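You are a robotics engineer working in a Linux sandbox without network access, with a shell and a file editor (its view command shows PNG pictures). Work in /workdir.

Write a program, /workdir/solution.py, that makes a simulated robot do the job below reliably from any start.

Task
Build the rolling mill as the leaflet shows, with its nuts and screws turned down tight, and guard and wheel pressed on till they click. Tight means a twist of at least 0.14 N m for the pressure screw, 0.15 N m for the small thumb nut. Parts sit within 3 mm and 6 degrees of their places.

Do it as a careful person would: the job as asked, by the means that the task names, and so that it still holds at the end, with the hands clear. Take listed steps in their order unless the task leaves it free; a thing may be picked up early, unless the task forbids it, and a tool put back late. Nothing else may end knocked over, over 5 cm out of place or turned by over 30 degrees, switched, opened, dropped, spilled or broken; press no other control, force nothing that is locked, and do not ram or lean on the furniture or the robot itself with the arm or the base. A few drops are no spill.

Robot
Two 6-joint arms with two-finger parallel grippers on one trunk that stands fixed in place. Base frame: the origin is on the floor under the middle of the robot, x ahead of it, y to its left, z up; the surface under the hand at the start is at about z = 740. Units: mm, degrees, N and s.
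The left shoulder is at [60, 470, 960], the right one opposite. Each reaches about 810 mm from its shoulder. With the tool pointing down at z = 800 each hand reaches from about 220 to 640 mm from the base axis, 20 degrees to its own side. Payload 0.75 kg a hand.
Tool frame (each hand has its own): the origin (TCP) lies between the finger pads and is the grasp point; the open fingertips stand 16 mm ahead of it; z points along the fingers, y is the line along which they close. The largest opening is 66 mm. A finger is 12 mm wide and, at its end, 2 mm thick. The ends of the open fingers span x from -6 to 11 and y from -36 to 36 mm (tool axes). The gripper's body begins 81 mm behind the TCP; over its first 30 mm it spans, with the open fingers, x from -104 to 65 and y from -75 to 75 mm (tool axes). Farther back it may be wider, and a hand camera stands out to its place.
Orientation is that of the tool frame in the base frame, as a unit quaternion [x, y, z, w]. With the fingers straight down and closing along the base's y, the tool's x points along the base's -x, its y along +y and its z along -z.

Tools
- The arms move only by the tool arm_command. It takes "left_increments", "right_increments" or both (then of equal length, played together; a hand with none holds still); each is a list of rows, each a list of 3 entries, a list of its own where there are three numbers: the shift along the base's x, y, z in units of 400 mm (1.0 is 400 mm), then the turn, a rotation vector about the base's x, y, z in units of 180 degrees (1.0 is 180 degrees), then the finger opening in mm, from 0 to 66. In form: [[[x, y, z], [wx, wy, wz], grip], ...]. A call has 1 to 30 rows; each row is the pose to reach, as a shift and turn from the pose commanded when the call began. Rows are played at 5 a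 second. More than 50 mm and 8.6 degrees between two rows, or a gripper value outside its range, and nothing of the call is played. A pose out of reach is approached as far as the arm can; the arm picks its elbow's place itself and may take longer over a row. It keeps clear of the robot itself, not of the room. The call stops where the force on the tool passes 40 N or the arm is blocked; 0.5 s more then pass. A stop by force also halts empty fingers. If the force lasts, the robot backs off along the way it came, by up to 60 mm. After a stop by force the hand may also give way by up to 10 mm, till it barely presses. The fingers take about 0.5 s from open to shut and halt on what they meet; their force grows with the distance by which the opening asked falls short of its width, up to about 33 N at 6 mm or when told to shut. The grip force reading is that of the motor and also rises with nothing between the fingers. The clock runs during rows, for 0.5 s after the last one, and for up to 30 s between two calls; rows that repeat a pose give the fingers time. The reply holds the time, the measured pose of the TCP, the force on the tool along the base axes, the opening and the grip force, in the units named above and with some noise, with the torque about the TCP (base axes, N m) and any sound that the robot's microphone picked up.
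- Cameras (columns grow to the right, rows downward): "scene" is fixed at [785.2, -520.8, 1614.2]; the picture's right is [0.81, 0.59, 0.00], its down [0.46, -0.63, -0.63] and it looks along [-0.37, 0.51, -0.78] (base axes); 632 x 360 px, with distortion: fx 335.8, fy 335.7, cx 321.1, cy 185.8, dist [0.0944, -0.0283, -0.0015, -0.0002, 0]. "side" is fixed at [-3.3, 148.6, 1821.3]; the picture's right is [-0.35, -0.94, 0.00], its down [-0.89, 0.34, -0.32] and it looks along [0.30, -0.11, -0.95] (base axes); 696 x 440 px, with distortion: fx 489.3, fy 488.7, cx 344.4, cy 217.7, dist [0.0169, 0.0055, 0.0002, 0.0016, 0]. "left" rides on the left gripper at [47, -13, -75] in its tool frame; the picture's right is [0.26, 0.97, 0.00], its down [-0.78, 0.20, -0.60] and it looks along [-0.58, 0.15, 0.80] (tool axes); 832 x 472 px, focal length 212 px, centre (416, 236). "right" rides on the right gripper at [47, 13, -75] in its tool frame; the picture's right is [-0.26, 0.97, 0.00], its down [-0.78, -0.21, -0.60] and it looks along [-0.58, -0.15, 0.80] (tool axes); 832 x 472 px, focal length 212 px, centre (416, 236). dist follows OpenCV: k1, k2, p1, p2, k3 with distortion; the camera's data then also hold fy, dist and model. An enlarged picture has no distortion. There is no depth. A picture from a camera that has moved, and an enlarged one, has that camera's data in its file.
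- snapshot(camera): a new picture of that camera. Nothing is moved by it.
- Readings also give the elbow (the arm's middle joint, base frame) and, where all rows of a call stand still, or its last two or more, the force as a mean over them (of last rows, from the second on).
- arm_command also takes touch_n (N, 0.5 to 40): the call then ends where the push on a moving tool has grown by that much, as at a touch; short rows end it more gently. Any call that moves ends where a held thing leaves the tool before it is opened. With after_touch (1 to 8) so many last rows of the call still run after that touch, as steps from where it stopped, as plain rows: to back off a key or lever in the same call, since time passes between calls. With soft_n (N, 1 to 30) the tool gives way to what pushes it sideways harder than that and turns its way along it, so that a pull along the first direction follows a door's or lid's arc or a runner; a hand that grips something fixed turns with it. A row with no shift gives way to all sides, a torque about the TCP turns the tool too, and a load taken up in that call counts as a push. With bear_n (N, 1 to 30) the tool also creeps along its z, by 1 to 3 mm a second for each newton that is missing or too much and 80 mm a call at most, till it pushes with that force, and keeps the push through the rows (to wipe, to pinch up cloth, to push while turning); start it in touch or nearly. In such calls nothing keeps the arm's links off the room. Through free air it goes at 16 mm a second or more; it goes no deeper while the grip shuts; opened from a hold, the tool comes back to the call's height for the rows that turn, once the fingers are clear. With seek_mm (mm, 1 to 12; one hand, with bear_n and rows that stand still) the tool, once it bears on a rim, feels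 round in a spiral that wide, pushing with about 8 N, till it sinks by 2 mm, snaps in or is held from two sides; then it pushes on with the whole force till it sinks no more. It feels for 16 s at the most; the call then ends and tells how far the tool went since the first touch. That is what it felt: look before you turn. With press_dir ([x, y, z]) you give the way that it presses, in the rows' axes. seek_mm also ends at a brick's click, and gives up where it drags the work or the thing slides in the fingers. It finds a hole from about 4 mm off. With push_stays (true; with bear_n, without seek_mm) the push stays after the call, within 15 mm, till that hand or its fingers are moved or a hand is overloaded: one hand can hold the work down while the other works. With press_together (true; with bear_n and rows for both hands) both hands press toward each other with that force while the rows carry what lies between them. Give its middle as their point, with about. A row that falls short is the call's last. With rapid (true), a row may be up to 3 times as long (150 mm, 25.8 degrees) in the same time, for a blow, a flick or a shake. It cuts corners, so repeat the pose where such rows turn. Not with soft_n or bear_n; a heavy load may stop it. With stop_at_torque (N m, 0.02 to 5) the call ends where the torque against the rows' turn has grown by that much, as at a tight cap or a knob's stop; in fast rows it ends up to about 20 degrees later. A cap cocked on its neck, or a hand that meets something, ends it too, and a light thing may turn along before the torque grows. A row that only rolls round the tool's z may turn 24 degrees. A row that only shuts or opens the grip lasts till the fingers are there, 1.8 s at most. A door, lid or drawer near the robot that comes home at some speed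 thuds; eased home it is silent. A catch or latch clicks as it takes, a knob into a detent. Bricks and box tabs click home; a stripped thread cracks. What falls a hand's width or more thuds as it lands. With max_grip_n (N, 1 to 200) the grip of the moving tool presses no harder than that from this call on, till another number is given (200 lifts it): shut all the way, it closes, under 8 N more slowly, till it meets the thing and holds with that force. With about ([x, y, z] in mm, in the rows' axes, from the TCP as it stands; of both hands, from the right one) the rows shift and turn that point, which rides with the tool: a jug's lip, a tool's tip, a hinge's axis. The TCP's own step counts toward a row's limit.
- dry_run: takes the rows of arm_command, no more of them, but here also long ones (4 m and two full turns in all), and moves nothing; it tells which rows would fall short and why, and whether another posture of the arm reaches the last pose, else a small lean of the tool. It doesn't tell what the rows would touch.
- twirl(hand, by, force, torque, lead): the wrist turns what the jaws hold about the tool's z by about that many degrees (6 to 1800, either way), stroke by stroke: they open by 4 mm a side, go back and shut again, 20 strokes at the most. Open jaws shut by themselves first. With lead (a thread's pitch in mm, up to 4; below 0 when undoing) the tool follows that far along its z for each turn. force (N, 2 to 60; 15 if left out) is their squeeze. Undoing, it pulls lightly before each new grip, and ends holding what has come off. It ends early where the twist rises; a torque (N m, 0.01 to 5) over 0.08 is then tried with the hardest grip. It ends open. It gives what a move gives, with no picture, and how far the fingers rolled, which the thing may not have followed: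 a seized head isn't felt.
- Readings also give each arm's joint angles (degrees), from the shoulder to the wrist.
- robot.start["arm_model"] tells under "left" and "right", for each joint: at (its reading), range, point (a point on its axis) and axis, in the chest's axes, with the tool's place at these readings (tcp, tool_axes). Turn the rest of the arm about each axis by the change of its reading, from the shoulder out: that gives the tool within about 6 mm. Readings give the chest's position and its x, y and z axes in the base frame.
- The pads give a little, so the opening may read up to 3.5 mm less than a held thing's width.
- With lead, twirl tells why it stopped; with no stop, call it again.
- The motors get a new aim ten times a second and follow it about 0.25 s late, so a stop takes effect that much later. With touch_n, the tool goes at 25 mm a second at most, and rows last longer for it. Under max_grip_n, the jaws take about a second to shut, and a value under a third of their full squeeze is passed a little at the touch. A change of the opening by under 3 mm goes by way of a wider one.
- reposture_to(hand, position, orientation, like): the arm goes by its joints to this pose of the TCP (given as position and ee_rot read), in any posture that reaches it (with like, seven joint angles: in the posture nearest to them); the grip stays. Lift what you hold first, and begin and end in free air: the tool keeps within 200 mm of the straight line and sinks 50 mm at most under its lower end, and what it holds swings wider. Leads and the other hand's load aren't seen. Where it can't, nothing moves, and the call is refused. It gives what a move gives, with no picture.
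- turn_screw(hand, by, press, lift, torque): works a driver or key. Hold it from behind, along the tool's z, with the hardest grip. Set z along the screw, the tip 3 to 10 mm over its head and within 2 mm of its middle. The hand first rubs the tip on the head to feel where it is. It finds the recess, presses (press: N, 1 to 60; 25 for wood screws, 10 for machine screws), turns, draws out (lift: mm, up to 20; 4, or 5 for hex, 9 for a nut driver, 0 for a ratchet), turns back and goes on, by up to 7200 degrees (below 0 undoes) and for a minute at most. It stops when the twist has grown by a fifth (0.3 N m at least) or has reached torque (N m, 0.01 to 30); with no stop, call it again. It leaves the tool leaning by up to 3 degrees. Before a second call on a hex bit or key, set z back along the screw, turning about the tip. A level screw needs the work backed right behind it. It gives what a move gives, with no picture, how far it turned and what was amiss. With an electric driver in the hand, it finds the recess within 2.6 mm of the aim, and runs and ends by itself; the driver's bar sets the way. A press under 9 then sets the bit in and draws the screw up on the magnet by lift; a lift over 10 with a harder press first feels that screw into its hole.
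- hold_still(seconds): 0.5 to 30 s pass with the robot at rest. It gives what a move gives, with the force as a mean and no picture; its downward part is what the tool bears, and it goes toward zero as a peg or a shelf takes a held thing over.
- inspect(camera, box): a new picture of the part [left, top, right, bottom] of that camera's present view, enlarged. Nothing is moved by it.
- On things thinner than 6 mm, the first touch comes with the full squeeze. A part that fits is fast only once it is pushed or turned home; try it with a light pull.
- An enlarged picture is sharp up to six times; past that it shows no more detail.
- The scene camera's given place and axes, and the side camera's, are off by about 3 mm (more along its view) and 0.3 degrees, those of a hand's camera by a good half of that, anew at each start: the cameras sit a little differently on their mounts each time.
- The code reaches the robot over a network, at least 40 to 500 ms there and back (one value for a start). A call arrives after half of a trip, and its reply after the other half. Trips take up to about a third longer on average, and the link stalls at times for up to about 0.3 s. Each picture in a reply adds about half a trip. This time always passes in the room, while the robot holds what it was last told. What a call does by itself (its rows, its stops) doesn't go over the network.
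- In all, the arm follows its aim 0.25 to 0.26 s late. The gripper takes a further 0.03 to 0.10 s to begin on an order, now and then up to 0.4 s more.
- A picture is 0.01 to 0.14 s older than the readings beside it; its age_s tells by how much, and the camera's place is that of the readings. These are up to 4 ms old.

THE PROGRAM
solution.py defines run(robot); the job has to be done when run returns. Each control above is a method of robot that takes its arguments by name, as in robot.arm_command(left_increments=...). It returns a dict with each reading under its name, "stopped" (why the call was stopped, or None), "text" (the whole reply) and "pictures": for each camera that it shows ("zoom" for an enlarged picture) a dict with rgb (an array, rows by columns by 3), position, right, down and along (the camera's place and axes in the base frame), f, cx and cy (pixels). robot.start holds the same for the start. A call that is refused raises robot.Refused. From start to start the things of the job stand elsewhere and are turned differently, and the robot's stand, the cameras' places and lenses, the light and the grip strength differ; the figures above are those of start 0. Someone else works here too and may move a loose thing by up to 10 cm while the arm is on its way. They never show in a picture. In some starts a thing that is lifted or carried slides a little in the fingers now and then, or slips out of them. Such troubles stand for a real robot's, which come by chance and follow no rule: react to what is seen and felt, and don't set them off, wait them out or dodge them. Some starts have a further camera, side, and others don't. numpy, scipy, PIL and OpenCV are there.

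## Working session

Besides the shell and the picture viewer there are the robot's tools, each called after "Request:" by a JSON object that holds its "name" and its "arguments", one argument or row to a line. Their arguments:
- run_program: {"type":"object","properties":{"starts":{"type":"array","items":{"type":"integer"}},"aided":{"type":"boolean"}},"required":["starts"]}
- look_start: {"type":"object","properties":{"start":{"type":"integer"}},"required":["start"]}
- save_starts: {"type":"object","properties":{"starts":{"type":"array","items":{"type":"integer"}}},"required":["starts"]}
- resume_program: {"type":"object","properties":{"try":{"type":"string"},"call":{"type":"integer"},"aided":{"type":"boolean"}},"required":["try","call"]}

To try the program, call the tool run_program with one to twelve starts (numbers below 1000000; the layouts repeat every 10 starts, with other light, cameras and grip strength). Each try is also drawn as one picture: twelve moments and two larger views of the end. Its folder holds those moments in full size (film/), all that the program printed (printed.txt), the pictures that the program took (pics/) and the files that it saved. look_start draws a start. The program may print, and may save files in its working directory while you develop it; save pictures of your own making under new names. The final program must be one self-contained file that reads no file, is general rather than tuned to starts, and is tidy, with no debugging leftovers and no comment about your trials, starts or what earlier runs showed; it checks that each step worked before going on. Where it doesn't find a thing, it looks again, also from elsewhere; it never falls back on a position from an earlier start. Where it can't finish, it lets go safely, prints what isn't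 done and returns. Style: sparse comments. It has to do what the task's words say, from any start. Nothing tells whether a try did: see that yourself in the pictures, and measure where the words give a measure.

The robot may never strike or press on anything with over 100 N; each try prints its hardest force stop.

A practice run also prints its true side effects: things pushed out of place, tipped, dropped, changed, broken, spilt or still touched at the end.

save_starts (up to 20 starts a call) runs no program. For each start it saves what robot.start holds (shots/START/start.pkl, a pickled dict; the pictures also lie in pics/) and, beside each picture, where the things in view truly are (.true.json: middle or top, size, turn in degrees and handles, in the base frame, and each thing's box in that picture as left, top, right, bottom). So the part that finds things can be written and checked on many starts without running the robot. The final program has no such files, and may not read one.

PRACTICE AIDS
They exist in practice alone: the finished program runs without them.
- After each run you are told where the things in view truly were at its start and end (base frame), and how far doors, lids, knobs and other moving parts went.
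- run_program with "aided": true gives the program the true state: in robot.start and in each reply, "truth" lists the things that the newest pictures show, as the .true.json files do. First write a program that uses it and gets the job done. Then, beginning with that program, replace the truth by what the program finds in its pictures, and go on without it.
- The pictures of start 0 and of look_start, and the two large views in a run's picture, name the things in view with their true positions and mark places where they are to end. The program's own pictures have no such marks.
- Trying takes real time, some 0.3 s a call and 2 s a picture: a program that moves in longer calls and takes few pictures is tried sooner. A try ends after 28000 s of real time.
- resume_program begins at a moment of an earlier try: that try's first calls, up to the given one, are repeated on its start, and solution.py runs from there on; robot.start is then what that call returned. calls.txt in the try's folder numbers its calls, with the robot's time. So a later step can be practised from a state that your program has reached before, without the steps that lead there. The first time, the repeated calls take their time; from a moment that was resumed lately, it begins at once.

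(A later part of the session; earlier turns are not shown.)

```bash
cd /workdir; cat src/42_survey.py src/50_plan.py src/55_haul.py
```

```text
    def spot(self, view, within=520):
        """Identifies whatever has a part's colour in a whole view and is not yet accounted for."""
        ground = view.ground(np.dstack(np.mgrid[:472, :832][::-1]), TABLE + 10)
        near = (ground[..., 0] > 200) & (norm(ground - view.pose[:3, 3], axis=2) < within)
        masks = colours(view)
        for colour in ('red', 'grey', 'dark', 'brass', 'copper'):
            kinds = [SCREW, YOKE] if colour == 'dark' else [k for k in KINDS if k.colour == colour]
            tried = np.zeros(near.shape, bool)
            for _ in range(12):
                open_to = near & ~tried & view.uncovered(self.sure_things(), 3)
                blob = next((b for b in blobs(masks[colour] & open_to, 12) if part_sized(view, b, masks)), None)
                if blob is None:
                    break
                pixels = np.argwhere(blob)[:, ::-1]
                slack = 14 * view.scale(ground[blob].mean(0))
                zoom = view.arm.zoom(np.r_[pixels - slack, pixels + slack])
                part = self.identify(zoom, colour, carried_over(grown(blob, 1), view, zoom), kinds)
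                tried |= blob if part is None else view.silhouette(part.thing) > 0
                if part:
                    self.enter(part)

    def sure_things(self):
        return self.things(but=[part for part in self.parts if part.quality < 0.58], boards=False)

    def identify(self, view, colour, region, kinds):
        others, mask = self.sure_things(), colours(view)[colour]
        blob = (mask > 0) & region & view.uncovered(others)
        part = recognise(view, mask, blob, kinds, others) if blob.sum() > 50 else None
        if part is None or view.silhouette(part.thing)[blob].mean() < 0.1:
            return None
        if part.kind in (LONG, SHORT):
            part.kind = roller_kind(view.arm.close_up(LONG.shape, part.pose), part.pose)
        return part if part.kind else None

    def enter(self, part):
        """Adds a sighting to the parts, as a new one or as a second view of a known one."""
        rivals = [other for other in self.parts if other.same_as(part)]
        if any(other.seat is not None for other in rivals):
            return
        if not rivals:
            part.ground()
        best = max(rivals + [part], key=lambda p: p.quality)
        for other in rivals + [part]:
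            if other is not best and other.kind is best.kind:
                best.correct(other.middle - best.middle, other.spread)
        self.parts = [other for other in self.parts if other not in rivals] + [best]

    def missing(self):
        """Keeps the likeliest parts of each kind, and names the kinds of which some are not found."""
        self.parts = [part for kind in KINDS for part in
                      sorted((p for p in self.parts if p.kind is kind), key=lambda p: -p.quality)[:kind.count]]
        return [kind for kind in KINDS
                if sum(p.kind is kind and p.quality > 0.47 for p in self.parts) < kind.count]

    def overview(self, arm, x, y, pitch, yaw=0):
        T = shift(x, -y * arm.sign, TABLE + 255) @ turn(Z, yaw * arm.sign) @ turn(Y, -pitch) @ DOWN
        if arm.strain(T) == np.inf:
            return
        self.travel(arm, T, opening=OPEN, rest=2)
        view = arm.snapshot()
        if arm.table_hue is None:
            arm.table_hue = table_hue(view)
        self.overviews.append(view)
        self.spot(view)

    def survey(self):
        for arm in self.arms[::-1]:
            for x, pitch in ((400, 0), (255, 0), (490, 14), (500, 32)):
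                self.overview(arm, x, 270, pitch)
        self.chart()
        self.seek()
        self.chart()

    def seek(self):
        """Looks from more and more places until every part is accounted for."""
        places = [(400, 270, 0), (255, 270, 0), (470, 270, 14), (480, 270, 32), (330, 90, 5, 40),
                  (440, 110, 25, 40), (270, 470, 0), (440, 470, 8), (540, 450, 25), (250, 90, 0, 40),
                  (380, 300, 10, 60), (380, 300, 10, -60)]
        for place, arm in itertools.product(places[4:] + places[:4], self.arms):
            if not self.missing():
                return
            self.overview(arm, *place)

    def chart(self):
        """Works out the boards' places, the table's extent, and what else stands on it."""
        self.missing()
        masks = [colours(view) for view in self.overviews]
        wood = charted(self.overviews, [m['wood'] for m in masks], TABLE + 8) > 0.3
        outlines = [cv2.minAreaRect(CELLS[blob].astype('f4')) for blob in blobs(grown(grown(wood, -2), 2), 1200)[:3]]
        poses = [shift(*centre, TABLE) @ turn(Z, slant + k * 90) for centre, _, slant in outlines for k in range(4)]
        self.boards = []
        for shape, kind, holder in zip(BOARDS, (LONG, WHEEL), ((35, 5, 33), (90, -92, 56))):
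            for part in [part for part in self.parts if part.kind is kind][:bool(poses)]:
                T = min(poses, key=lambda T: norm(apply(T, holder) - part.middle))
                views = sorted(self.overviews, key=lambda v: -v.edges(shape, T)[3] * v.scale(T[:3, 3]))
                fit = Fit(shape, T, views[:1], 14, self.things(boards=False), prior=ON_TABLE)
                log('board', fit.score, fit.seen, step_between(T, fit.pose), fit.pose[:3, 3], heading(fit.pose))  # DEV
                self.boards.append((shape, levelled(fit.pose)))
        bare = [grown(grown(m['table'], -1), 1) | ~view.uncovered(self.things(), 3)
                for view, m in zip(self.overviews, masks)]
        clear = blobs(grown(grown(charted(self.overviews, bare, TABLE) > 0.45, -2), 2), 1)[0]
        top = np.zeros(clear.shape, 'u1')
        footprint(top, CELLS[clear], 1, CELL)
        self.inland = CELL * cv2.distanceTransform(grown(top, 1), cv2.DIST_L2, 5)
        unknown = grown(grown((top.cumsum(0) > 3) & ~clear, -7), 7)
        rise = np.zeros(unknown.shape, 'f4')
        for k in range(1, len(rise)):
            rise[k] = unknown[k] * np.clip(rise[k - 1] + 1.8 * CELL, 15, 260)
        self.backdrop = TABLE + rise

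    def floor(self, points):
        """The height of the table, or of a board, under each point."""
        heights = np.full(len(points), TABLE)
        for shape, T in self.boards:
            heights[(abs(apply(inv(T), points)[:, :2]) < shape.solids[0].max(0)[:2]).all(1)] += 8.6
        return heights

    def bedded(self, part):
        """A part's pose without the few mm by which it seems to float or to sink into its floor."""
        corners = apply(part.pose, part.kind.shape.corners)
        gap = (corners[:, 2] - self.floor(corners)).min()
        return shift(0, 0, -gap if abs(gap) < 6 else 0) @ part.pose

    def examine(self, arm, part, reach=12):
        """Measures a loose part anew from where the hand is; False if it is not there."""
        kind, others = part.kind, self.things(but=[part], boards=False)
        view = arm.close_up(kind.shape, part.pose, reach)
        mask, outline = colours(view)[kind.colour], view.silhouette(part.thing)
        blob = (grown(outline, reach * view.scale(part.middle) / 3) & mask & view.uncovered(others)) > 0
        if blob.sum() < 50:
            return False
        lowest = apply(part.pose, kind.shape.corners)[:, 2].min()
        fits = search(kind.shape, view, mask, blob, [placed(part.pose, 0)], others, 1, lowest)
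        fits.append(Fit(kind.shape, part.pose, [view], reach / 2, others))
        fit = max(fits, key=lambda fit: likeness(kind, fit, view, mask, others))
        seen = Part(kind, fit.pose, likeness(kind, fit, view, mask, others), view)
        if seen.quality < 0.58:
            again = recognise(view, mask, blob, [kind], others)
            seen = again if again and again.quality > 1.1 * seen.quality else seen
        log('  examine', kind.name, seen.quality, np.array(getattr(fit, 'info', 0)), step_between(part.pose, seen.pose, kind.shape.centre))  # DEV
        show(view, [seen.thing], others)  # DEV
        if seen.quality < 0.33:
            return False
        part.pose, part.spread, part.quality = seen.pose, seen.spread, max(seen.quality, 0.6)
        return True

    def review(self, arm, target):
        """Measures anew what stands close to a part that is about to be grasped."""
        for part in [p for p in self.parts if p is not target and p.seat is None]:
            corners = apply(part.pose, part.kind.shape.corners)
            close = target.kind.shape.distance(apply(inv(target.pose), corners)).min() < 30
            if close and arm.sees(corners).mean() > 0.7 and not self.examine(arm, part):
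                self.parts.remove(part)

    def sight_frame(self, arm, focus, load=(), reach=6):
        """The frame's pose as this hand's camera has it, with most weight on the given points of it."""
        others = self.things(but=[FRAME], boards=False) + list(load)
        views = [arm.snapshot(), arm.zoom(arm.pixels(apply(self.frame, focus)))]
        fit = Fit(FRAME, self.frame, views[:1], reach, others, ON_TABLE)
        fit = Fit(FRAME, fit.pose, views, 1.5, others, ON_TABLE)
        log('  frame', fit.score, fit.seen, step_between(self.frame, fit.pose, np.mean(focus, 0)))  # DEV
        [show(view, [(FRAME, fit.pose)] + list(load), others) for view in views]  # DEV
        return fit


def levelled(T):
    return shift(*T[:2, 3], TABLE) @ turn(Z, heading(T))


def table_hue(view):
    ground = view.ground(np.dstack(np.mgrid[:472, :832][::-1]), TABLE)
    shades = hues(view, 1)[view.uncovered(margin=4) & (abs(ground[..., :2] - (480, 0)) < (140, 560)).all(2)]
    return np.median(shades[(shades[:, 0] < 0.03) & (shades[:, 1] > -0.12)], 0)


def blue(view):
    red, green, blue = np.moveaxis(np.log(cv2.GaussianBlur(view.rgb, (0, 0), 1.0) + 6.0), -1, 0)
    return ((blue - red > 0.3) & (blue - green > 0.12)).astype('f4')


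# ---------------------------------------------------------------- planning

class Seat:
    """A part's place on the frame. It goes in along way: over travel, the last entry of it guided."""

    def __init__(self, kind, pose, travel, entry, early=0, way=-Z):
        self.kind, self.pose, self.way = kind, pose, way
        self.travel, self.entry, self.early = travel, entry, early

    def short(self, distance):
        return shift(-self.way * distance) @ self.pose


CHEEKS = 45.5, -45.5
STEPS = [[Seat(HALF, shift(x, 0, 44), 70, 70, early=18) for x in CHEEKS],
         [Seat(LONG, shift(0, 0, 60), 71, 14)],
         [Seat(DOUBLE, shift(x, 0, 60), 54, 54, early=12) for x in CHEEKS],
         [Seat(SHORT, shift(0, 0, 93.2), 38, 14)],
         [Seat(HALF, shift(x, 0, 109.2) @ UPENDED, 21, 21, early=12) for x in CHEEKS],
         [Seat(FEED, shift(0, 58 * side, 16), 20, 20) for side in SIGNS],
         [Seat(GUARD, shift(-72, 0, 16), 96, 10)],
         [Seat(YOKE, shift(x, 0, 114), 27, 27, early=8) for x in CHEEKS],
         [Seat(NUT, shift(x, 34 * side, 128), 13, 13) for x in CHEEKS for side in SIGNS],
         [Seat(SCREW, shift(x, 0, 109.2), 22.3, 22.3) for x in CHEEKS],
         [Seat(WHEEL, shift(83, 0, 60), 15, 15, way=-X)]]

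TRANSFER = 7.0
# How much wider than the part the jaws open, the margin that they then keep, and the cost of it.
LEEWAYS = (12, 4, 0.0), (8, 2, 1.5), (5, 1, 4.0)


def crowding(terrain, tools, width):
    """The cost of what stands round each tool pose, and how far the jaws may open there."""
    cost, opening, left = np.full(len(tools), np.inf), np.zeros(len(tools)), np.arange(len(tools))
    left = left[terrain.room(tools, BODY_POINTS, 5) > 4]
    tight = 2.0 * (terrain.room(tools[left], BODY_POINTS, 12) < 10)
    for spare, margin, price in LEEWAYS[::-1]:
        gap = min(width + spare, OPEN)
        fits = terrain.room(tools[left], finger_skin(gap), margin) > 0.6 + margin / 3
        left, tight = left[fits], tight[fits]
        cost[left], opening[left] = price + tight, gap
    return cost, opening


class Holds:
    """For each grasp of a part at some pose: what it costs an arm, and the best of its twin tool poses."""

    def __init__(self, arm, kind, pose, terrain, back=40 * Z, early=0, every=1, near=None):
        grasps, widths, _ = (column[::every] for column in kind.grasps)
        tools = pose @ kind.twins[:, None] @ grasps
        cost = np.where(tools[..., 2, 2] < -0.5, 0, np.inf)
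        if near is not None:
            cost[((tools[..., :3, :3] * near[:3, :3]).sum((2, 3)) < 2.85)] = np.inf
        for offset in (0 * back, back):
            able = cost < np.inf
            cost[able] = np.maximum(cost[able], arm.strain(shift(offset) @ tools[able]))
        if len(cost) > 4:
            cost[cost > np.sort(cost, 0)[7]] = np.inf
        room, opening, short = np.full(cost.shape, np.inf), np.zeros(cost.shape), np.zeros(cost.shape)
        for width, distance in itertools.product(np.unique(widths), np.linspace(0, early, early // 3 + 1)):
            able = np.nonzero((cost < np.inf) & (widths == width) & (room > distance / 4))
            price, gap = crowding(terrain, shift(unit(back) * distance) @ tools[able], width)
            better = price + distance / 4 < room[able]
            at = tuple(index[better] for index in able)
            room[at], opening[at], short[at] = price[better] + distance / 4, gap[better], distance
        best = np.argmin(cost + room, 0), np.arange(len(grasps))
        self.arm, self.pose, self.twin = arm, pose, kind.twins[best[0]]
        self.cost, self.tool, self.opening, self.early = (cost + room)[best], tools[best], opening[best], short[best]


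class Planner:
    def __init__(self, scene):
        self.scene = scene

    def at_seat(self, arm, seat, terrain, frame=None, every=1):
        frame = self.scene.frame if frame is None else frame
        back = -frame[:3, :3] @ seat.way * (seat.travel + 20)
        grasps = seat.kind.grasps[0][::every]
        if seat.kind in (NUT, SCREW):
            holds = Holds(arm, seat.kind, frame @ seat.short(seat.entry), terrain, 20 * Z, 0, every)
            holds.cost[grasps[:, 2, 2] > -0.999] = np.inf
            return holds
        return Holds(arm, seat.kind, frame @ seat.pose, terrain, back, seat.early, every)

    def free_spots(self, kind, terrain, avoid=None):
        """A few places on the bare table, spread over the ground that the arms reach."""
        points = CELLS[::3, ::3].reshape(-1, 2)
        radius = kind.shape.radius
        room = sum((terrain.height(points, int(radius) + margin) < TABLE + height).astype(int)
                   for margin, height in ((3, 1), (10, 1), (25, 20), (45, 50), (75, 90)))
        able = ((terrain.height(points, int(radius) + 3) < TABLE + 1)
                & (sample(self.scene.inland, points) > radius + 20))
        if avoid is not None:
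            able &= ~avoid(points)
        points, room = points[able], room[able]
        reach = np.transpose([norm(points - arm.shoulder[:2], axis=1) for arm in self.scene.arms])
        wishes = (520, 520), (470, 630), (630, 470), (545, 620), (620, 545), (440, 1100), (1100, 440)
        picks = {np.argmin((np.maximum(reach - wish, 0) ** 2).sum(1) / 900 - 2 * room
                           + np.abs(reach - 450).min(1) / 100) for wish in wishes if len(points)}
        return points[sorted(picks)]

    def stops(self, kind, terrain, avoid=None):
        """Poses in which a part can be set down on its way."""
        return [resting(kind.shape, turn(Z, yaw) @ rest, spot)
                for spot in self.free_spots(kind, terrain, avoid)
                for rest, yaws in kind.rests[:kind.steady] for yaw in range(0, yaws, 30)]

    def route(self, part, seat, frames=None):
        """The cost of taking a part to its seat, the arm for the first leg, and where that leg ends.

        With frames, the frame's coming path, the first leg ends on the table and clear of that path.
        """
        kind, arms, terrain = part.kind, self.scene.arms, self.scene.terrain([part])
        poor, best, site = kind.grasps[2], (np.inf, None, None), (terrain, None)
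        if frames is None:
            best = min(((np.min(Holds(arm, kind, part.pose, terrain).cost + poor + self.at_seat(arm, seat, *site).cost),
                         arm, seat) for arm in arms), key=lambda route: route[0])
            if best[0] < TRANSFER + 4:
                return best
            stops = self.stops(kind, terrain)
        else:
            site = Terrain(self.scene.backdrop, []), frames[-1]
            stops = self.stops(kind, terrain, lambda spots: near_path(spots, frames, kind.shape.radius))
        if not stops:
            return best
        every = len(poor) // 350 * 2 + 1
        poor = poor[::every]
        start = np.array([Holds(arm, kind, part.pose, terrain, every=every).cost + poor for arm in arms])
        end = np.array([self.at_seat(arm, seat, *site, every).cost + poor for arm in arms])
        halts = np.array([[Holds(arm, kind, T, terrain, every=every).cost for arm in arms] for T in stops])
        to_go = (halts + end).min((1, 2)) + TRANSFER
        onward = (halts + to_go[:, None, None]).min(0) + poor
        to_go = np.minimum(to_go, (halts + onward).min((1, 2)) + TRANSFER)
        totals = (halts + start).min(2) + np.minimum(to_go, np.inf if frames is None else 50)[:, None]
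        stop, arm = np.unravel_index(totals.argmin(), totals.shape)
        return (totals.min(), arms[arm], stops[stop]) if totals.min() < best[0] else best

    def frame_cost(self, frames):
        """How awkward the work is with the frame at each of these poses."""
        def least(point, attitudes, prices):
            tools = frames[:, None] @ shift(point) @ np.concatenate([attitudes @ T for T in HALF_TURNS])
            costs = [arm.strain(tools).min(1) + price for arm, price in zip(self.scene.arms, prices)]
            return np.minimum(np.min(costs, 0), 60)

        upright = DOWN @ turn(Z, [0, 90])
        across = turn(X, np.arange(-30, 31, 15)) @ DOWN
        along = across @ turn(Z, 90)
        cost = 2 * least((-7, 0, 140), across[1:4], (0, 15))
        cost += least((98, 0, 60), turn(X, [-50, -35, 35, 50]) @ shift(0, 0, 55) @ along[2], (40, 0))
        for x in CHEEKS:
            cost += 2 * least((x, 0, 140), along[1:4], (0, 6)) + least((x, 0, 205), upright, (4, 0))
            cost += sum(least((x, 34 * side, 172), upright, (4, 0)) for side in SIGNS)
        return cost

    def haul(self):
        """The best pull on one of the frame's sockets: its arm, grasp and the frame's poses on the way."""
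        scene, loose = self.scene, [part for part in self.scene.parts if part.seat is None]
        fixed = Terrain(scene.backdrop, scene.boards)
        options = []
        for side, slant in itertools.product(SIGNS, range(-75, 76, 5)):
            hitch = np.array([0, 58.0 * side, 0])
            way = apply(turn(Z, slant) @ placed(scene.frame, 0), unit(hitch))
            frames = trailed(scene.frame, hitch, way, 32, 10.0)
            rims = apply(frames, FRAME_RIM)
            free = (fixed.height(rims, 9).max(1) < TABLE + 1) & (sample(scene.inland, apply(frames, FRAME_RIM * 0.85)).min(1) > 0)
            frames = frames[:np.argmin(np.r_[True, free[2:], False]) + 1]
            in_way = np.array([in_the_way(part, frames, side) for part in loose]).reshape(-1, len(frames))
            cost = (self.frame_cost(frames) + (TRANSFER * np.maximum.accumulate(in_way, 1)).sum(0)
                    + np.arange(len(frames)) / 10)
            for arm, grasp in itertools.product(scene.arms, socket_grasps(side)):
                strain = arm.strain(shift(way * 25) @ frames @ grasp).clip(arm.strain(frames @ grasp))
                total = cost + np.maximum.accumulate(strain)
                k = total.argmin()
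                options.append((total[k], arm, grasp, frames[:k + 1], list(itertools.compress(loose, in_way[:, :k + 1].any(1)))))
        cost, *haul = min(options, key=lambda option: option[0])
        log('haul', cost, 'stay', self.frame_cost(scene.frame[None]), haul[0].name, haul[2][-1][:2, 3], heading(haul[2][-1]), [p.kind.name for p in haul[3]])  # DEV
        return haul if cost + 4 < self.frame_cost(scene.frame[None])[0] else None


FRAME_RIM = np.concatenate([grid((-88, 64), (y, y), (0, 0), 12) for y in (-76, 76)]
                           + [grid((x, x), 76, (0, 0), 12) for x in (-88, 64)])


def socket_grasps(side):
    return [shift(0, 59 * side, 25) @ turn(X, -slant * side) @ DOWN @ turn(Z, spin) @ shift(0, 0, -10)
            for slant, spin in ((35, 90), (35, -90), (45, 90 * side))]


def trailed(frame, hitch, way, count, stride):
    """The poses of a frame that is pulled along a straight line, swinging in behind its hitch."""
    frames = [frame]
    for _ in range(count):
        arm = frames[-1][:3, :3] @ (hitch - (-8, 0, 0))
        swerve = np.degrees(stride * np.cross(arm, way)[2] / (arm @ arm + 58 ** 2))
        frames.append(nudged(frames[-1], np.r_[0, 0, swerve, way * stride], hitch))
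    return np.array(frames)


def in_the_way(part, frames, side):
    """For each pose of the frame, whether it or the hand that pulls it comes too near a part."""
    x, y, z = np.moveaxis(apply(inv(frames) @ part.pose, part.kind.shape.corners[::3]), -1, 0)
    ahead = y * side - 76
    hand = (ahead > 0) & (abs(x) < 45 + 0.7 * np.minimum(ahead, 70)) & (z > 0.3 * ahead - 3) & (ahead < 230)
    return (((abs(x + 12) < 90) & (abs(y) < 90) & (np.arange(len(frames)) > 0)[:, None]) | hand).any(1)


def near_path(spots, frames, radius):
    """Whether each spot lies near the frame's path, or ahead of it where the hand goes."""
    path = np.r_[frames[:, :2, 3], frames[-1:, :2, 3] + 120 * unit(frames[-1:, :2, 3] - frames[:1, :2, 3])]
    local = apply(inv(frames), np.c_[spots, np.full(len(spots), TABLE)])
    return ((abs(local[..., :2] - (-12, 0)) < 96 + radius).all(2).any(0)
            | (norm(spots - path[-1], axis=1) < 95 + radius))
```

```bash
cd /workdir; cat src/60_work.py src/dev.py mains/m5.py mains/t1.py build.py tools/off.py tools/hl.py tools/pl.py
```

```text
# ---------------------------------------------------------------- handling

class Load:
    """A part in a hand; hold is its pose in the tool's axes."""

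    def __init__(self, arm, part, hold, width):
        self.arm, self.part, self.hold, self.width = arm, part, hold, width
        self.kind, self.shape = part.kind, part.kind.shape

    @property
    def pose(self):
        return self.arm.pose @ self.hold

    @property
    def points(self):
        return apply(self.hold, self.shape.corners)

    def check(self):
        if not -5 < self.arm.gap - self.width < 2.5:
            raise Trouble(f'the {self.kind.name} is not in the fingers')

    def measure(self, others):
        """Finds how the part really sits between the pads."""
        self.check()
        view = self.arm.close_up(self.shape, self.pose, 5)
        axes = np.kron(np.eye(2), view.tool[:3, :3])
        prior = axes @ np.diag(np.array([0.7, 3, 0.7, 2, 1, 1.5]) ** -2) @ axes.T
        fit = Fit(self.shape, self.pose, [view], 4, others, prior)
        log('  held', self.kind.name, fit.score, fit.seen, step_between(self.hold, inv(view.tool) @ fit.pose, self.shape.centre), self.arm.gap)  # DEV
        show(view, [(self.shape, fit.pose)], others)  # DEV
        self.hold = inv(view.tool) @ fit.pose


class Fitter:
    def __init__(self, robot):
        self.robot, self.scene = robot, Scene(robot)
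        self.planner = Planner(self.scene)

    def standoff(self, arm, tool, terrain, distance=45):
        """A pose behind the given one from which the open hand can look at the work."""
        for rise in range(0, 100, 10):
            T = arm.raised(tool @ shift(0, 0, -distance), tool[2, 3] - distance * tool[2, 2] + rise)
            if terrain.room(T, hand_points(OPEN), 10) > 8:
                break
        return T

    def pick(self, arm, part, onward):
        """Grasps and lifts a part, by the grasp that suits both where it lies and the onward costs."""
        scene, kind = self.scene, part.kind
        grasps, widths, poor = kind.grasps
        seen_from = None
        for _ in range(4):
            terrain, pose = scene.terrain([part]), scene.bedded(part)
            holds = Holds(arm, kind, pose, terrain)
            if seen_from is not None:
                near = Holds(arm, kind, pose, terrain, near=seen_from)
                holds = near if (near.cost + poor + onward).min() < (holds.cost + poor + onward).min() + 2.5 else holds
            k = (holds.cost + poor + onward).argmin()
            if (holds.cost + onward)[k] == np.inf:
                raise Trouble(f'there is no grasp for the {kind.name}')
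            tool = part.pose @ inv(pose) @ holds.tool[k]
            if seen_from is not None and near is holds:
                break
            scene.travel(arm, self.standoff(arm, tool, scene.terrain()), opening=OPEN, rest=3)
            if not scene.examine(arm, part):
                scene.parts.remove(part)
                raise Trouble(f'the {kind.name} is not where it was')
            scene.review(arm, part)
            seen_from = tool
        log('pick', arm.name, kind.name, part.middle, 'cost', holds.cost[k], poor[k], onward[k], 'tilt', angle(tool[:3, 2], -Z), 'open', holds.opening[k], widths[k])  # DEV
        way = tool[:3, 2]
        depth = 16 - apply(inv(tool) @ part.pose, kind.shape.corners)[:, 2].min()
        arm.grip = holds.opening[k]
        arm.line(shift(-way * (min(depth, 22) + 12)) @ tool, 10, rest=2)
        if not arm.creep(tool, way, (0, 0, 10), 7):
            raise Trouble(f'the hand met something by the {kind.name}')
        load = Load(arm, part, inv(arm.pose) @ part.pose, widths[k])
        load.grasp, load.hold = k, shift(0, -(apply(load.hold, apply(inv(part.pose) @ tool, (0, 0, 0))))[1], 0) @ load.hold
        arm.jaws(0)
        log('  gap', arm.gap, arm.force)  # DEV
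        load.check()
        arm.line(shift(0, 0, 40) @ arm.goal, 10)
        load.check()
        return load

    def let_go(self, arm, opening, back=35):
        arm.jaws(opening)
        arm.line(arm.goal @ shift(0, 0, -back), 9, rest=1)

    def set_down(self, load, pose):
        arm, part, scene = load.arm, load.part, self.scene
        terrain = scene.terrain([part])
        holds = Holds(arm, load.kind, pose, terrain)
        target = pose @ holds.twin[load.grasp] @ inv(self.twin_held(load))
        scene.travel(arm, shift(0, 0, 22) @ target @ inv(load.hold), load.points, terrain, rest=2)
        load.measure(scene.things([part], boards=False))
        arm.line(shift(0, 0, 14) @ target @ inv(load.hold), 8, rest=1)
        arm.creep(shift(0, 0, 3) @ target @ inv(load.hold), -Z, load.hold[:3, 3], 6)
        arm.line(shift(0, 0, -6) @ arm.goal, 3, rest=1)
        part.pose = load.pose
        log('set down', load.kind.name, step_between(target, part.pose), arm.force)  # DEV
        self.let_go(arm, max(holds.opening[load.grasp], load.width + 5))
        arm.jaws(OPEN)
        if not scene.examine(arm, part, 8):
            scene.parts.remove(part)

    def twin_held(self, load):
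        """The twin turn between the part as it was seen and as its grasp is listed."""
        twins, grasp = load.kind.twins, load.kind.grasps[0][load.grasp]
        steps = step_between(load.hold @ twins @ grasp, np.eye(4))
        return twins[norm(steps, axis=1).argmin()]

    def hover(self, load, seat):
        """Carries a part to just short of its seat; the seat's twin that it takes, and how it is let go."""
        arm, scene = load.arm, self.scene
        terrain = scene.terrain([load.part])
        holds, k = self.planner.at_seat(arm, seat, terrain), load.grasp
        twin = holds.twin[k] @ inv(self.twin_held(load))
        scene.travel(arm, scene.frame @ seat.short(seat.travel + 18) @ twin @ inv(load.hold), load.points, terrain, rest=3)
        return twin, holds.opening[k], holds.early[k]

    def aim(self, load, seat, twin):
        """Measures part and frame in one camera; the tool's pose with the part seated, and the way in."""
        scene, arm = self.scene, load.arm
        load.measure(scene.things([load.part], boards=False))
        load.part.pose = load.pose
        fit = scene.sight_frame(arm, apply(seat.short(seat.entry - 5), load.shape.centre * (1, 1, 0) + grid(28, 40, 12, 99)))
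        if fit.score < 0.35:
            raise Trouble('the frame is not where it was')
        return fit.pose @ seat.pose @ twin @ inv(load.hold), fit.pose[:3, :3] @ seat.way

    def engage(self, load, seat, twin, depth):
        """Brings the part to its seat's mouth and in by depth; tries again where it lands on the rim."""
        arm = load.arm
        for _ in range(5):
            tool, way = self.aim(load, seat, twin)
            arm.creep(shift(-way * (seat.entry + 2)) @ tool, way, load.hold[:3, 3])
            before = step_between(tool, arm.pose, load.hold[:3, 3])
            arm.line(shift(way * (depth + 2)) @ arm.goal, 3, rest=1)
            left = (tool[:3, 3] - arm.pose[:3, 3]) @ way
            log('  engage', seat.kind.name, 'before', before, 'in', seat.entry - left, 'of', depth, step_between(tool, arm.pose, load.hold[:3, 3]), arm.force)  # DEV
            if seat.entry - left > depth - 4:
                return tool, way
            arm.line(shift(-way * (seat.entry + 15)) @ tool, 6, rest=2)
        raise Trouble(f'the {seat.kind.name} does not go in')

    def insert(self, load, seat):
        arm, part = load.arm, load.part
        twin, opening, early = self.hover(load, seat)
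        tool, way = self.engage(load, seat, twin, min(9, seat.entry - early))
        arm.line(shift(way * (2 - early if not early else -early)) @ tool, 6, rest=2)
        log('  in', seat.kind.name, 'early', early, step_between(tool, arm.pose, load.hold[:3, 3]), arm.force)  # DEV
        arm.jaws(opening)
        arm.line(shift(-way * (min(seat.travel, 60) + 20)) @ arm.goal, 9, rest=2)
        part.seat = seat.pose @ twin
        arm.jaws(OPEN)
        self.seated(arm, part)

    def seated(self, arm, part):
        scene = self.scene
        frame = scene.sight_frame(arm, apply(part.seat, part.kind.shape.centre + grid(30, 40, 20, 99))).pose
        others = [(FRAME, frame)] + [(p.kind.shape, frame @ p.seat) for p in scene.parts if p.seat is not None and p is not part]
        view = arm.close_up(part.kind.shape, frame @ part.seat, 8)
        fit = Fit(part.kind.shape, frame @ part.seat, [view], 4, others)
        show(view, [(part.kind.shape, fit.pose)], others)  # DEV
        log('seated', part.kind.name, fit.score, fit.seen, step_between(part.seat, inv(frame) @ fit.pose, part.kind.shape.centre))  # DEV

    def fetch(self, seat):
        """Brings a part for the seat into a hand that can fit it."""
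        scene, planner = self.scene, self.planner
        for _ in range(6):
            loose = [part for part in scene.parts if part.kind is seat.kind and part.seat is None]
            routes = [(*planner.route(part, seat), part) for part in loose]
            cost, arm, end, part = min(routes, key=lambda route: route[0], default=(np.inf,) * 4)
            if cost == np.inf:
                raise Trouble(f'there is no way to bring a {seat.kind.name} to its place')
            terrain = scene.terrain([part])
            log('route', seat.kind.name, cost, arm.name, 'seat' if end is seat else end[:3, 3], arm.reply['clock'])  # DEV
            if end is seat:
                return self.pick(arm, part, planner.at_seat(arm, seat, terrain).cost)
            self.set_down(self.pick(arm, part, Holds(arm, part.kind, end, terrain).cost), end)
        raise Trouble(f'the {seat.kind.name} could not be brought to its place')

    def bring_frame_near(self):
        scene = self.scene
        haul = self.planner.haul()
        if not haul:
            return
        arm, grasp, frames, in_way = haul
        for part in in_way:
            seat = next(seat for step in STEPS for seat in step if seat.kind is part.kind)
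            cost, helper, end = self.planner.route(part, seat, frames)
            if cost == np.inf:
                raise Trouble(f'the {part.kind.name} cannot be moved out of the way')
            self.set_down(self.pick(helper, part, Holds(helper, part.kind, end, scene.terrain([part])).cost), end)
        self.pull(arm, grasp, frames)

    def pull(self, arm, grasp, frames):
        scene = self.scene
        scene.travel(arm, self.standoff(arm, scene.frame @ grasp, scene.terrain()), opening=OPEN, rest=3)
        fit = scene.sight_frame(arm, grasp[:3, 3] + grid(60, 30, 30, 99))
        tools = fit.pose @ inv(frames[0]) @ frames @ grasp
        arm.grip = 44
        arm.line(tools[0] @ shift(0, 0, -28), 10, rest=2)
        arm.creep(tools[0], tools[0][:3, 2], stride=8)
        arm.jaws(0)
        log('  socket gap', arm.gap)  # DEV
        way, ahead, k = unit(frames[-1][:3, 3] + frames[-1][:3, :3] @ grasp[:3, 3] - apply(frames[0], grasp[:3, 3])), 0.0, 0
        for _ in range(len(tools) + 12):
            k = min(k + 2, len(tools) - 1)
            arm.line(shift(way * ahead + 11 * Z) @ tools[k], 7, rest=1)
            short = (tools[k][:3, 3] - arm.pose[:3, 3]) @ way
            log('  pull', k, 'ahead', ahead, 'short', short, step_between(tools[k], arm.pose), arm.force, arm.gap)  # DEV
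            if k == len(tools) - 1 and short < 4:
                break
            ahead, k = min(ahead + min(0.7 * short, 8), 40), max(k - int(short / 10), 0)
        arm.line(arm.pose, 6, rest=1)
        scene.frames.append(levelled(arm.pose @ inv(grasp)))
        self.let_go(arm, 44)
        scene.find_frame(arm, [scene.frame[:2, 3]], moved=False)
import pickle, time
np.set_printoptions(linewidth=200, suppress=True, precision=2)
_LOG, TRACE = [], []
def log(*a):
    if not _LOG: _LOG.append(open('log.txt', 'w'))
    print(*[f'{x:.2f}' if isinstance(x, (float, np.floating)) else re.sub(r'\s+', ' ', str(x)) for x in a], file=_LOG[0], flush=True)
def trace(arm, what, n):
    TRACE.append((arm.name, arm.reply['clock'], n, arm.q.copy(), arm.aim.copy(), arm.want.copy(), arm.slack.copy(), arm.force, arm.gap))
    if arm.reply['stopped']: log('STOP', arm.name, arm.reply['clock'], arm.reply['stopped'], arm.force)
def keep(name, thing):
    pickle.dump(thing, open(name + '.pkl', 'wb'))

_SHOWN = [0]
def show(view, things, others=()):
    im = ((view.rgb[:, :, ::-1] / 255.) ** .75 * 255).astype('u1').copy()
    for (sh, T), colour in zip(things, ((0, 255, 0), (255, 0, 255), (0, 255, 255)) * 9):
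        for x, y in view.edges(sh, T, [o for o in others if o[1] is not T])[1]: cv2.circle(im, (int(x * 16), int(y * 16)), 13, colour, -1, cv2.LINE_AA, 4)
    _SHOWN[0] += 1; cv2.imwrite(f'o{_SHOWN[0]:03d}.jpg', im, [1, 88]); log(f'    [o{_SHOWN[0]:03d}]')

def save_state(f, name):
    sc = f.scene
    keep(name, dict(arms=[{k: v for k, v in a.__dict__.items() if k not in ('robot', 'reply')} for a in sc.arms], frames=sc.frames, sightings=sc.sightings,
                    parts=[(KINDS.index(p.kind), p.pose, p.quality, p.seat, p.spread) for p in sc.parts], boards=[(BOARDS.index(s), T) for s, T in sc.boards],
                    backdrop=sc.backdrop, inland=sc.inland, busy=sc.busy and sc.arms.index(sc.busy)))
    log('SAVED', name, 'clock', max(a.reply['clock'] for a in sc.arms), 'call', getattr(f.robot, 'ncalls', None))
def load_state(robot, path):
    import types
    s = pickle.load(open(path, 'rb')); real = robot.start
    f = Fitter(types.SimpleNamespace(start=pickle.load(open('/workdir/shots/0/start.pkl', 'rb')))); sc = f.scene; f.robot = sc.robot = robot
    for a, d in zip(sc.arms, s['arms']):
        a.__dict__.update(d); a.robot = robot
        if real and 'clock' in real: a.reply = real
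    sc.frames, sc.sightings, sc.backdrop, sc.inland = s['frames'], s['sightings'], s['backdrop'], s['inland']
    sc.boards = [(BOARDS[k], T) for k, T in s['boards']]; sc.busy = None if s['busy'] is None else sc.arms[s['busy']]
    for k, T, q, seat, spread in s['parts']:
        p = Part(KINDS[k], T, q, types.SimpleNamespace(pose=shift(400, 0, 1050))); p.seat, p.spread = seat, spread; sc.parts.append(p)
    return f
class Counting:
    """counts the calls, so that a saved state names the call to resume from"""
    def __init__(self, robot): self._r, self.ncalls, self.start, self.Refused = robot, 0, robot.start, robot.Refused
    def __getattr__(self, name):
        def call(**k):
            self.ncalls += 1
            return getattr(self._r, name)(**k)
        return call
def guarded(fn):
    import traceback
    try: fn()
    except Exception:
        log(traceback.format_exc().replace('\n', ' | ')); print(traceback.format_exc()[-600:])


def run(robot):
    f=Fitter(Counting(robot)); sc=f.scene
    def go():
        for arm in sc.arms: sc.park(arm)
        spots=[(480,30),(400,30),(580,30)]
        for arm in sc.arms:
            sc.find_frame(arm,spots,moved=not sc.frames); sc.calibrate(arm); spots=[sc.frame[:2,3]]+spots
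        sc.survey(); log('missing',[k.name for k in sc.missing()],[(p.kind.name[:5],p.middle.round(),round(float(p.quality),2)) for p in sc.parts])
        save_state(f,'surveyed')
        f.bring_frame_near(); save_state(f,'hauled')
        for i,step in enumerate(STEPS[:2]):
            for seat in step: f.insert(f.fetch(seat),seat)
            save_state(f,f'step{i}')
    guarded(go)


def run(robot):
    f=load_state(Counting(robot),'/workdir/runs/016_start16/surveyed.pkl'); sc=f.scene
    def go():
        arm,grasp,frames,_=f.planner.haul()
        sc.travel(arm,f.standoff(arm,sc.frame@grasp,sc.terrain()),opening=OPEN,rest=3)
        log(arm.q,arm.aim,arm.reply['text'][:900])
        T=sc.frame@grasp
        def dry(T):
            s=step_between(arm.fk(arm.aim),arm.fk(arm.joints(T)))
            return robot.dry_run(**{arm.name+'_increments':[[(s[3:]/400).tolist(),(s[:3]/180).tolist(),44.]]})['text']
        log(arm.joints(T),arm.wrist(T),T[:3,3],dry(T)[:600])
        arm.line(T@shift(0,0,-20),10,rest=2); log(arm.q,arm.aim,arm.reply['text'][:900])
        for a in sc.arms:
            arm=a
            for p,tilt,az in (((285,-52,772),35,0),((285,-52,772),20,0),((330,-52,772),45,0),((285,50,772),45,0),((285,150,772),45,0),((285,300,772),45,0),((300,0,850),45,0),((300,0,772),45,-50)):
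                for spin in (0,180):
                    T=shift(p[0],-p[1]*a.sign,p[2])@turn(Z,-az*a.sign)@turn(Y,-tilt)@DOWN@turn(Z,spin)
                    log(a.name,p,tilt,az,spin,a.strain(T),a.joints(T).round(),dry(T)[:260])
    guarded(go)
"""build.py [main.py] -> solution.py with dev logging; build.py final -> tidy file"""
import sys,glob,re
final=sys.argv[1:]==['final']; fs=sorted(glob.glob('/workdir/src/[0-9]*.py'))
if not final: fs=fs[:1]+['/workdir/src/dev.py']+fs[1:]+sys.argv[1:]
t=''.join(open(f).read() for f in fs)
if final: t=''.join(l for l in t.splitlines(True) if not l.rstrip().endswith('# DEV'))
t=re.sub(r'\n{4,}','\n\n\n',t).rstrip()+'\n'
compile(t,'s','exec'); open('/workdir/solution.py','w').write(t); open('/workdir/tools/S.py','w').write(t); print(len(t.splitlines()),'lines')
"""offline access to a run's pictures with its calibration"""
import os,sys,pickle,glob,json,types
os.chdir('/workdir/tools')
from S import *
import S
from mont import mont
S.log=lambda *a:None
def rundirs(run): return sorted(glob.glob(f'/workdir/runs/{int(run):03d}_start*'),key=lambda d:int(d.split('start')[-1]))
def picture(f):
    p=json.load(open(f[:-4]+'.json')); p['rgb']=cv2.imread(f)[:,:,::-1].copy(); return p
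def arms_of(d):
    c=pickle.load(open(d+'/cal.pkl','rb')); rb=types.SimpleNamespace(start=pickle.load(open('/workdir/shots/0/start.pkl','rb')))
    sc=Scene(rb)
    for a,e,m in zip(sc.arms,c['errors'],c['mount']): a.errors=e; a.given_mount=m; a.gap=66
    sc.frames=[c['frame']]
    if '/015_' in d:
        sc.sightings=[(s[0],0,*s[2:]) for s in c['sight']]; sc.adjust(); sc.adjust()
    return sc,c
def overlay(view,things,gamma=.8,others=(),k=1):
    im=((view.rgb[:,:,::-1]/255.)**gamma*255).astype('u1').copy(); im=cv2.resize(im,None,fx=k,fy=k,interpolation=cv2.INTER_CUBIC)
    for sh,T in things:
        for x,y in (view.edges(sh,T,[o for o in others if o[1] is not T])[1]+.5)*k-.5: cv2.circle(im,(int(x*16),int(y*16)),13,(0,255,0),-1,cv2.LINE_AA,4)
    return im
def truth(n):
    o={}
    for f in glob.glob(f'/workdir/shots/{n%10}/pics/*.true.json'):
        j=json.load(open(f)); j=j['things'] if isinstance(j,dict) and 'things' in j else j
        for t in j: o[(t['name'],tuple(t['centre']))]=t
    return list(o.values())
def view_of(run,n,arm):
    return View(picture(glob.glob(f'{rundirs(run)[0]}/pics/{n:03d}_*.png')[0]),arm)
def tri(*obs):
    A=np.zeros((3,3)); b=np.zeros(3)
    for v,uv in obs:
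        d=unit(v.ground(uv,0)-v.pose[:3,3]); M=np.eye(3)-np.outer(d,d); A+=M; b+=M@v.pose[:3,3]
    return np.linalg.solve(A,b)
def scene_of(n):
    sc,c=arms_of(rundirs(15)[n]); s=pickle.load(open(f'/workdir/tools/scene{n}.pkl','rb'))
    v=types.SimpleNamespace(pose=shift(400,0,1050))
    sc.parts=[Part(KINDS[k],T,q,v) for k,T,q in s['parts']]; sc.boards=[(BOARDS[k],T) for k,T in s['boards']]; sc.backdrop,sc.inland=s['backdrop'],s['inland']; sc.missing(); return sc
from off import *
import time
np.set_printoptions(linewidth=200,suppress=True,precision=1)
S.log=print
for n in range(10):
    S.log=lambda *a:None; sc=scene_of(n); pl=Planner(sc); t=time.time(); S.log=lambda *a:print(n,sc.frame[:2,3],round(heading(sc.frame)),*[round(float(x),1) if isinstance(x,float) else x for x in a],end=' ')
    h=pl.haul(); print(f'{time.time()-t:.1f}s')
from off import *
import time
np.set_printoptions(linewidth=200,suppress=True,precision=1)
n=int(sys.argv[1]); sc=scene_of(n); pl=Planner(sc)
if len(sys.argv)>2: sc.frames=[shift(*map(float,sys.argv[2:4]),TABLE)@turn(Z,heading(sc.frame))]
for step in STEPS:
    for seat in step:
        t=time.time(); ps=[p for p in sc.parts if p.kind is seat.kind and p.seat is None]
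        if not ps: continue
        ps.sort(key=lambda p:-(p.pose[2,2]*seat.pose[2,2])); p=ps[0]
        ter=sc.terrain([p]); o=[]
        for arm in sc.arms:
            h=pl.at_seat(arm,seat,ter); c=h.cost+seat.kind.grasps[2]; k=c.argmin(); hp=Holds(arm,p.kind,p.pose,ter)
            o.append(f"{arm.name[0]} pick {hp.cost.min():.1f} seat {c[k]:.1f} n{np.isfinite(c).sum()} tilt {angle(h.tool[k][:3,2],-Z):.0f} e{h.early[k]:.0f} w{seat.kind.grasps[1][k]:.0f}")
        c,arm,to=pl.route(p,seat)
        print(f'{seat.kind.name[:8]:8}',p.middle.round().astype(int),*o,'=>',f'{c:.1f}',arm.name[0],'seat' if to is seat else to[:2,3].round(),f'{time.time()-t:.1f}s')
        p.seat=seat.pose
```

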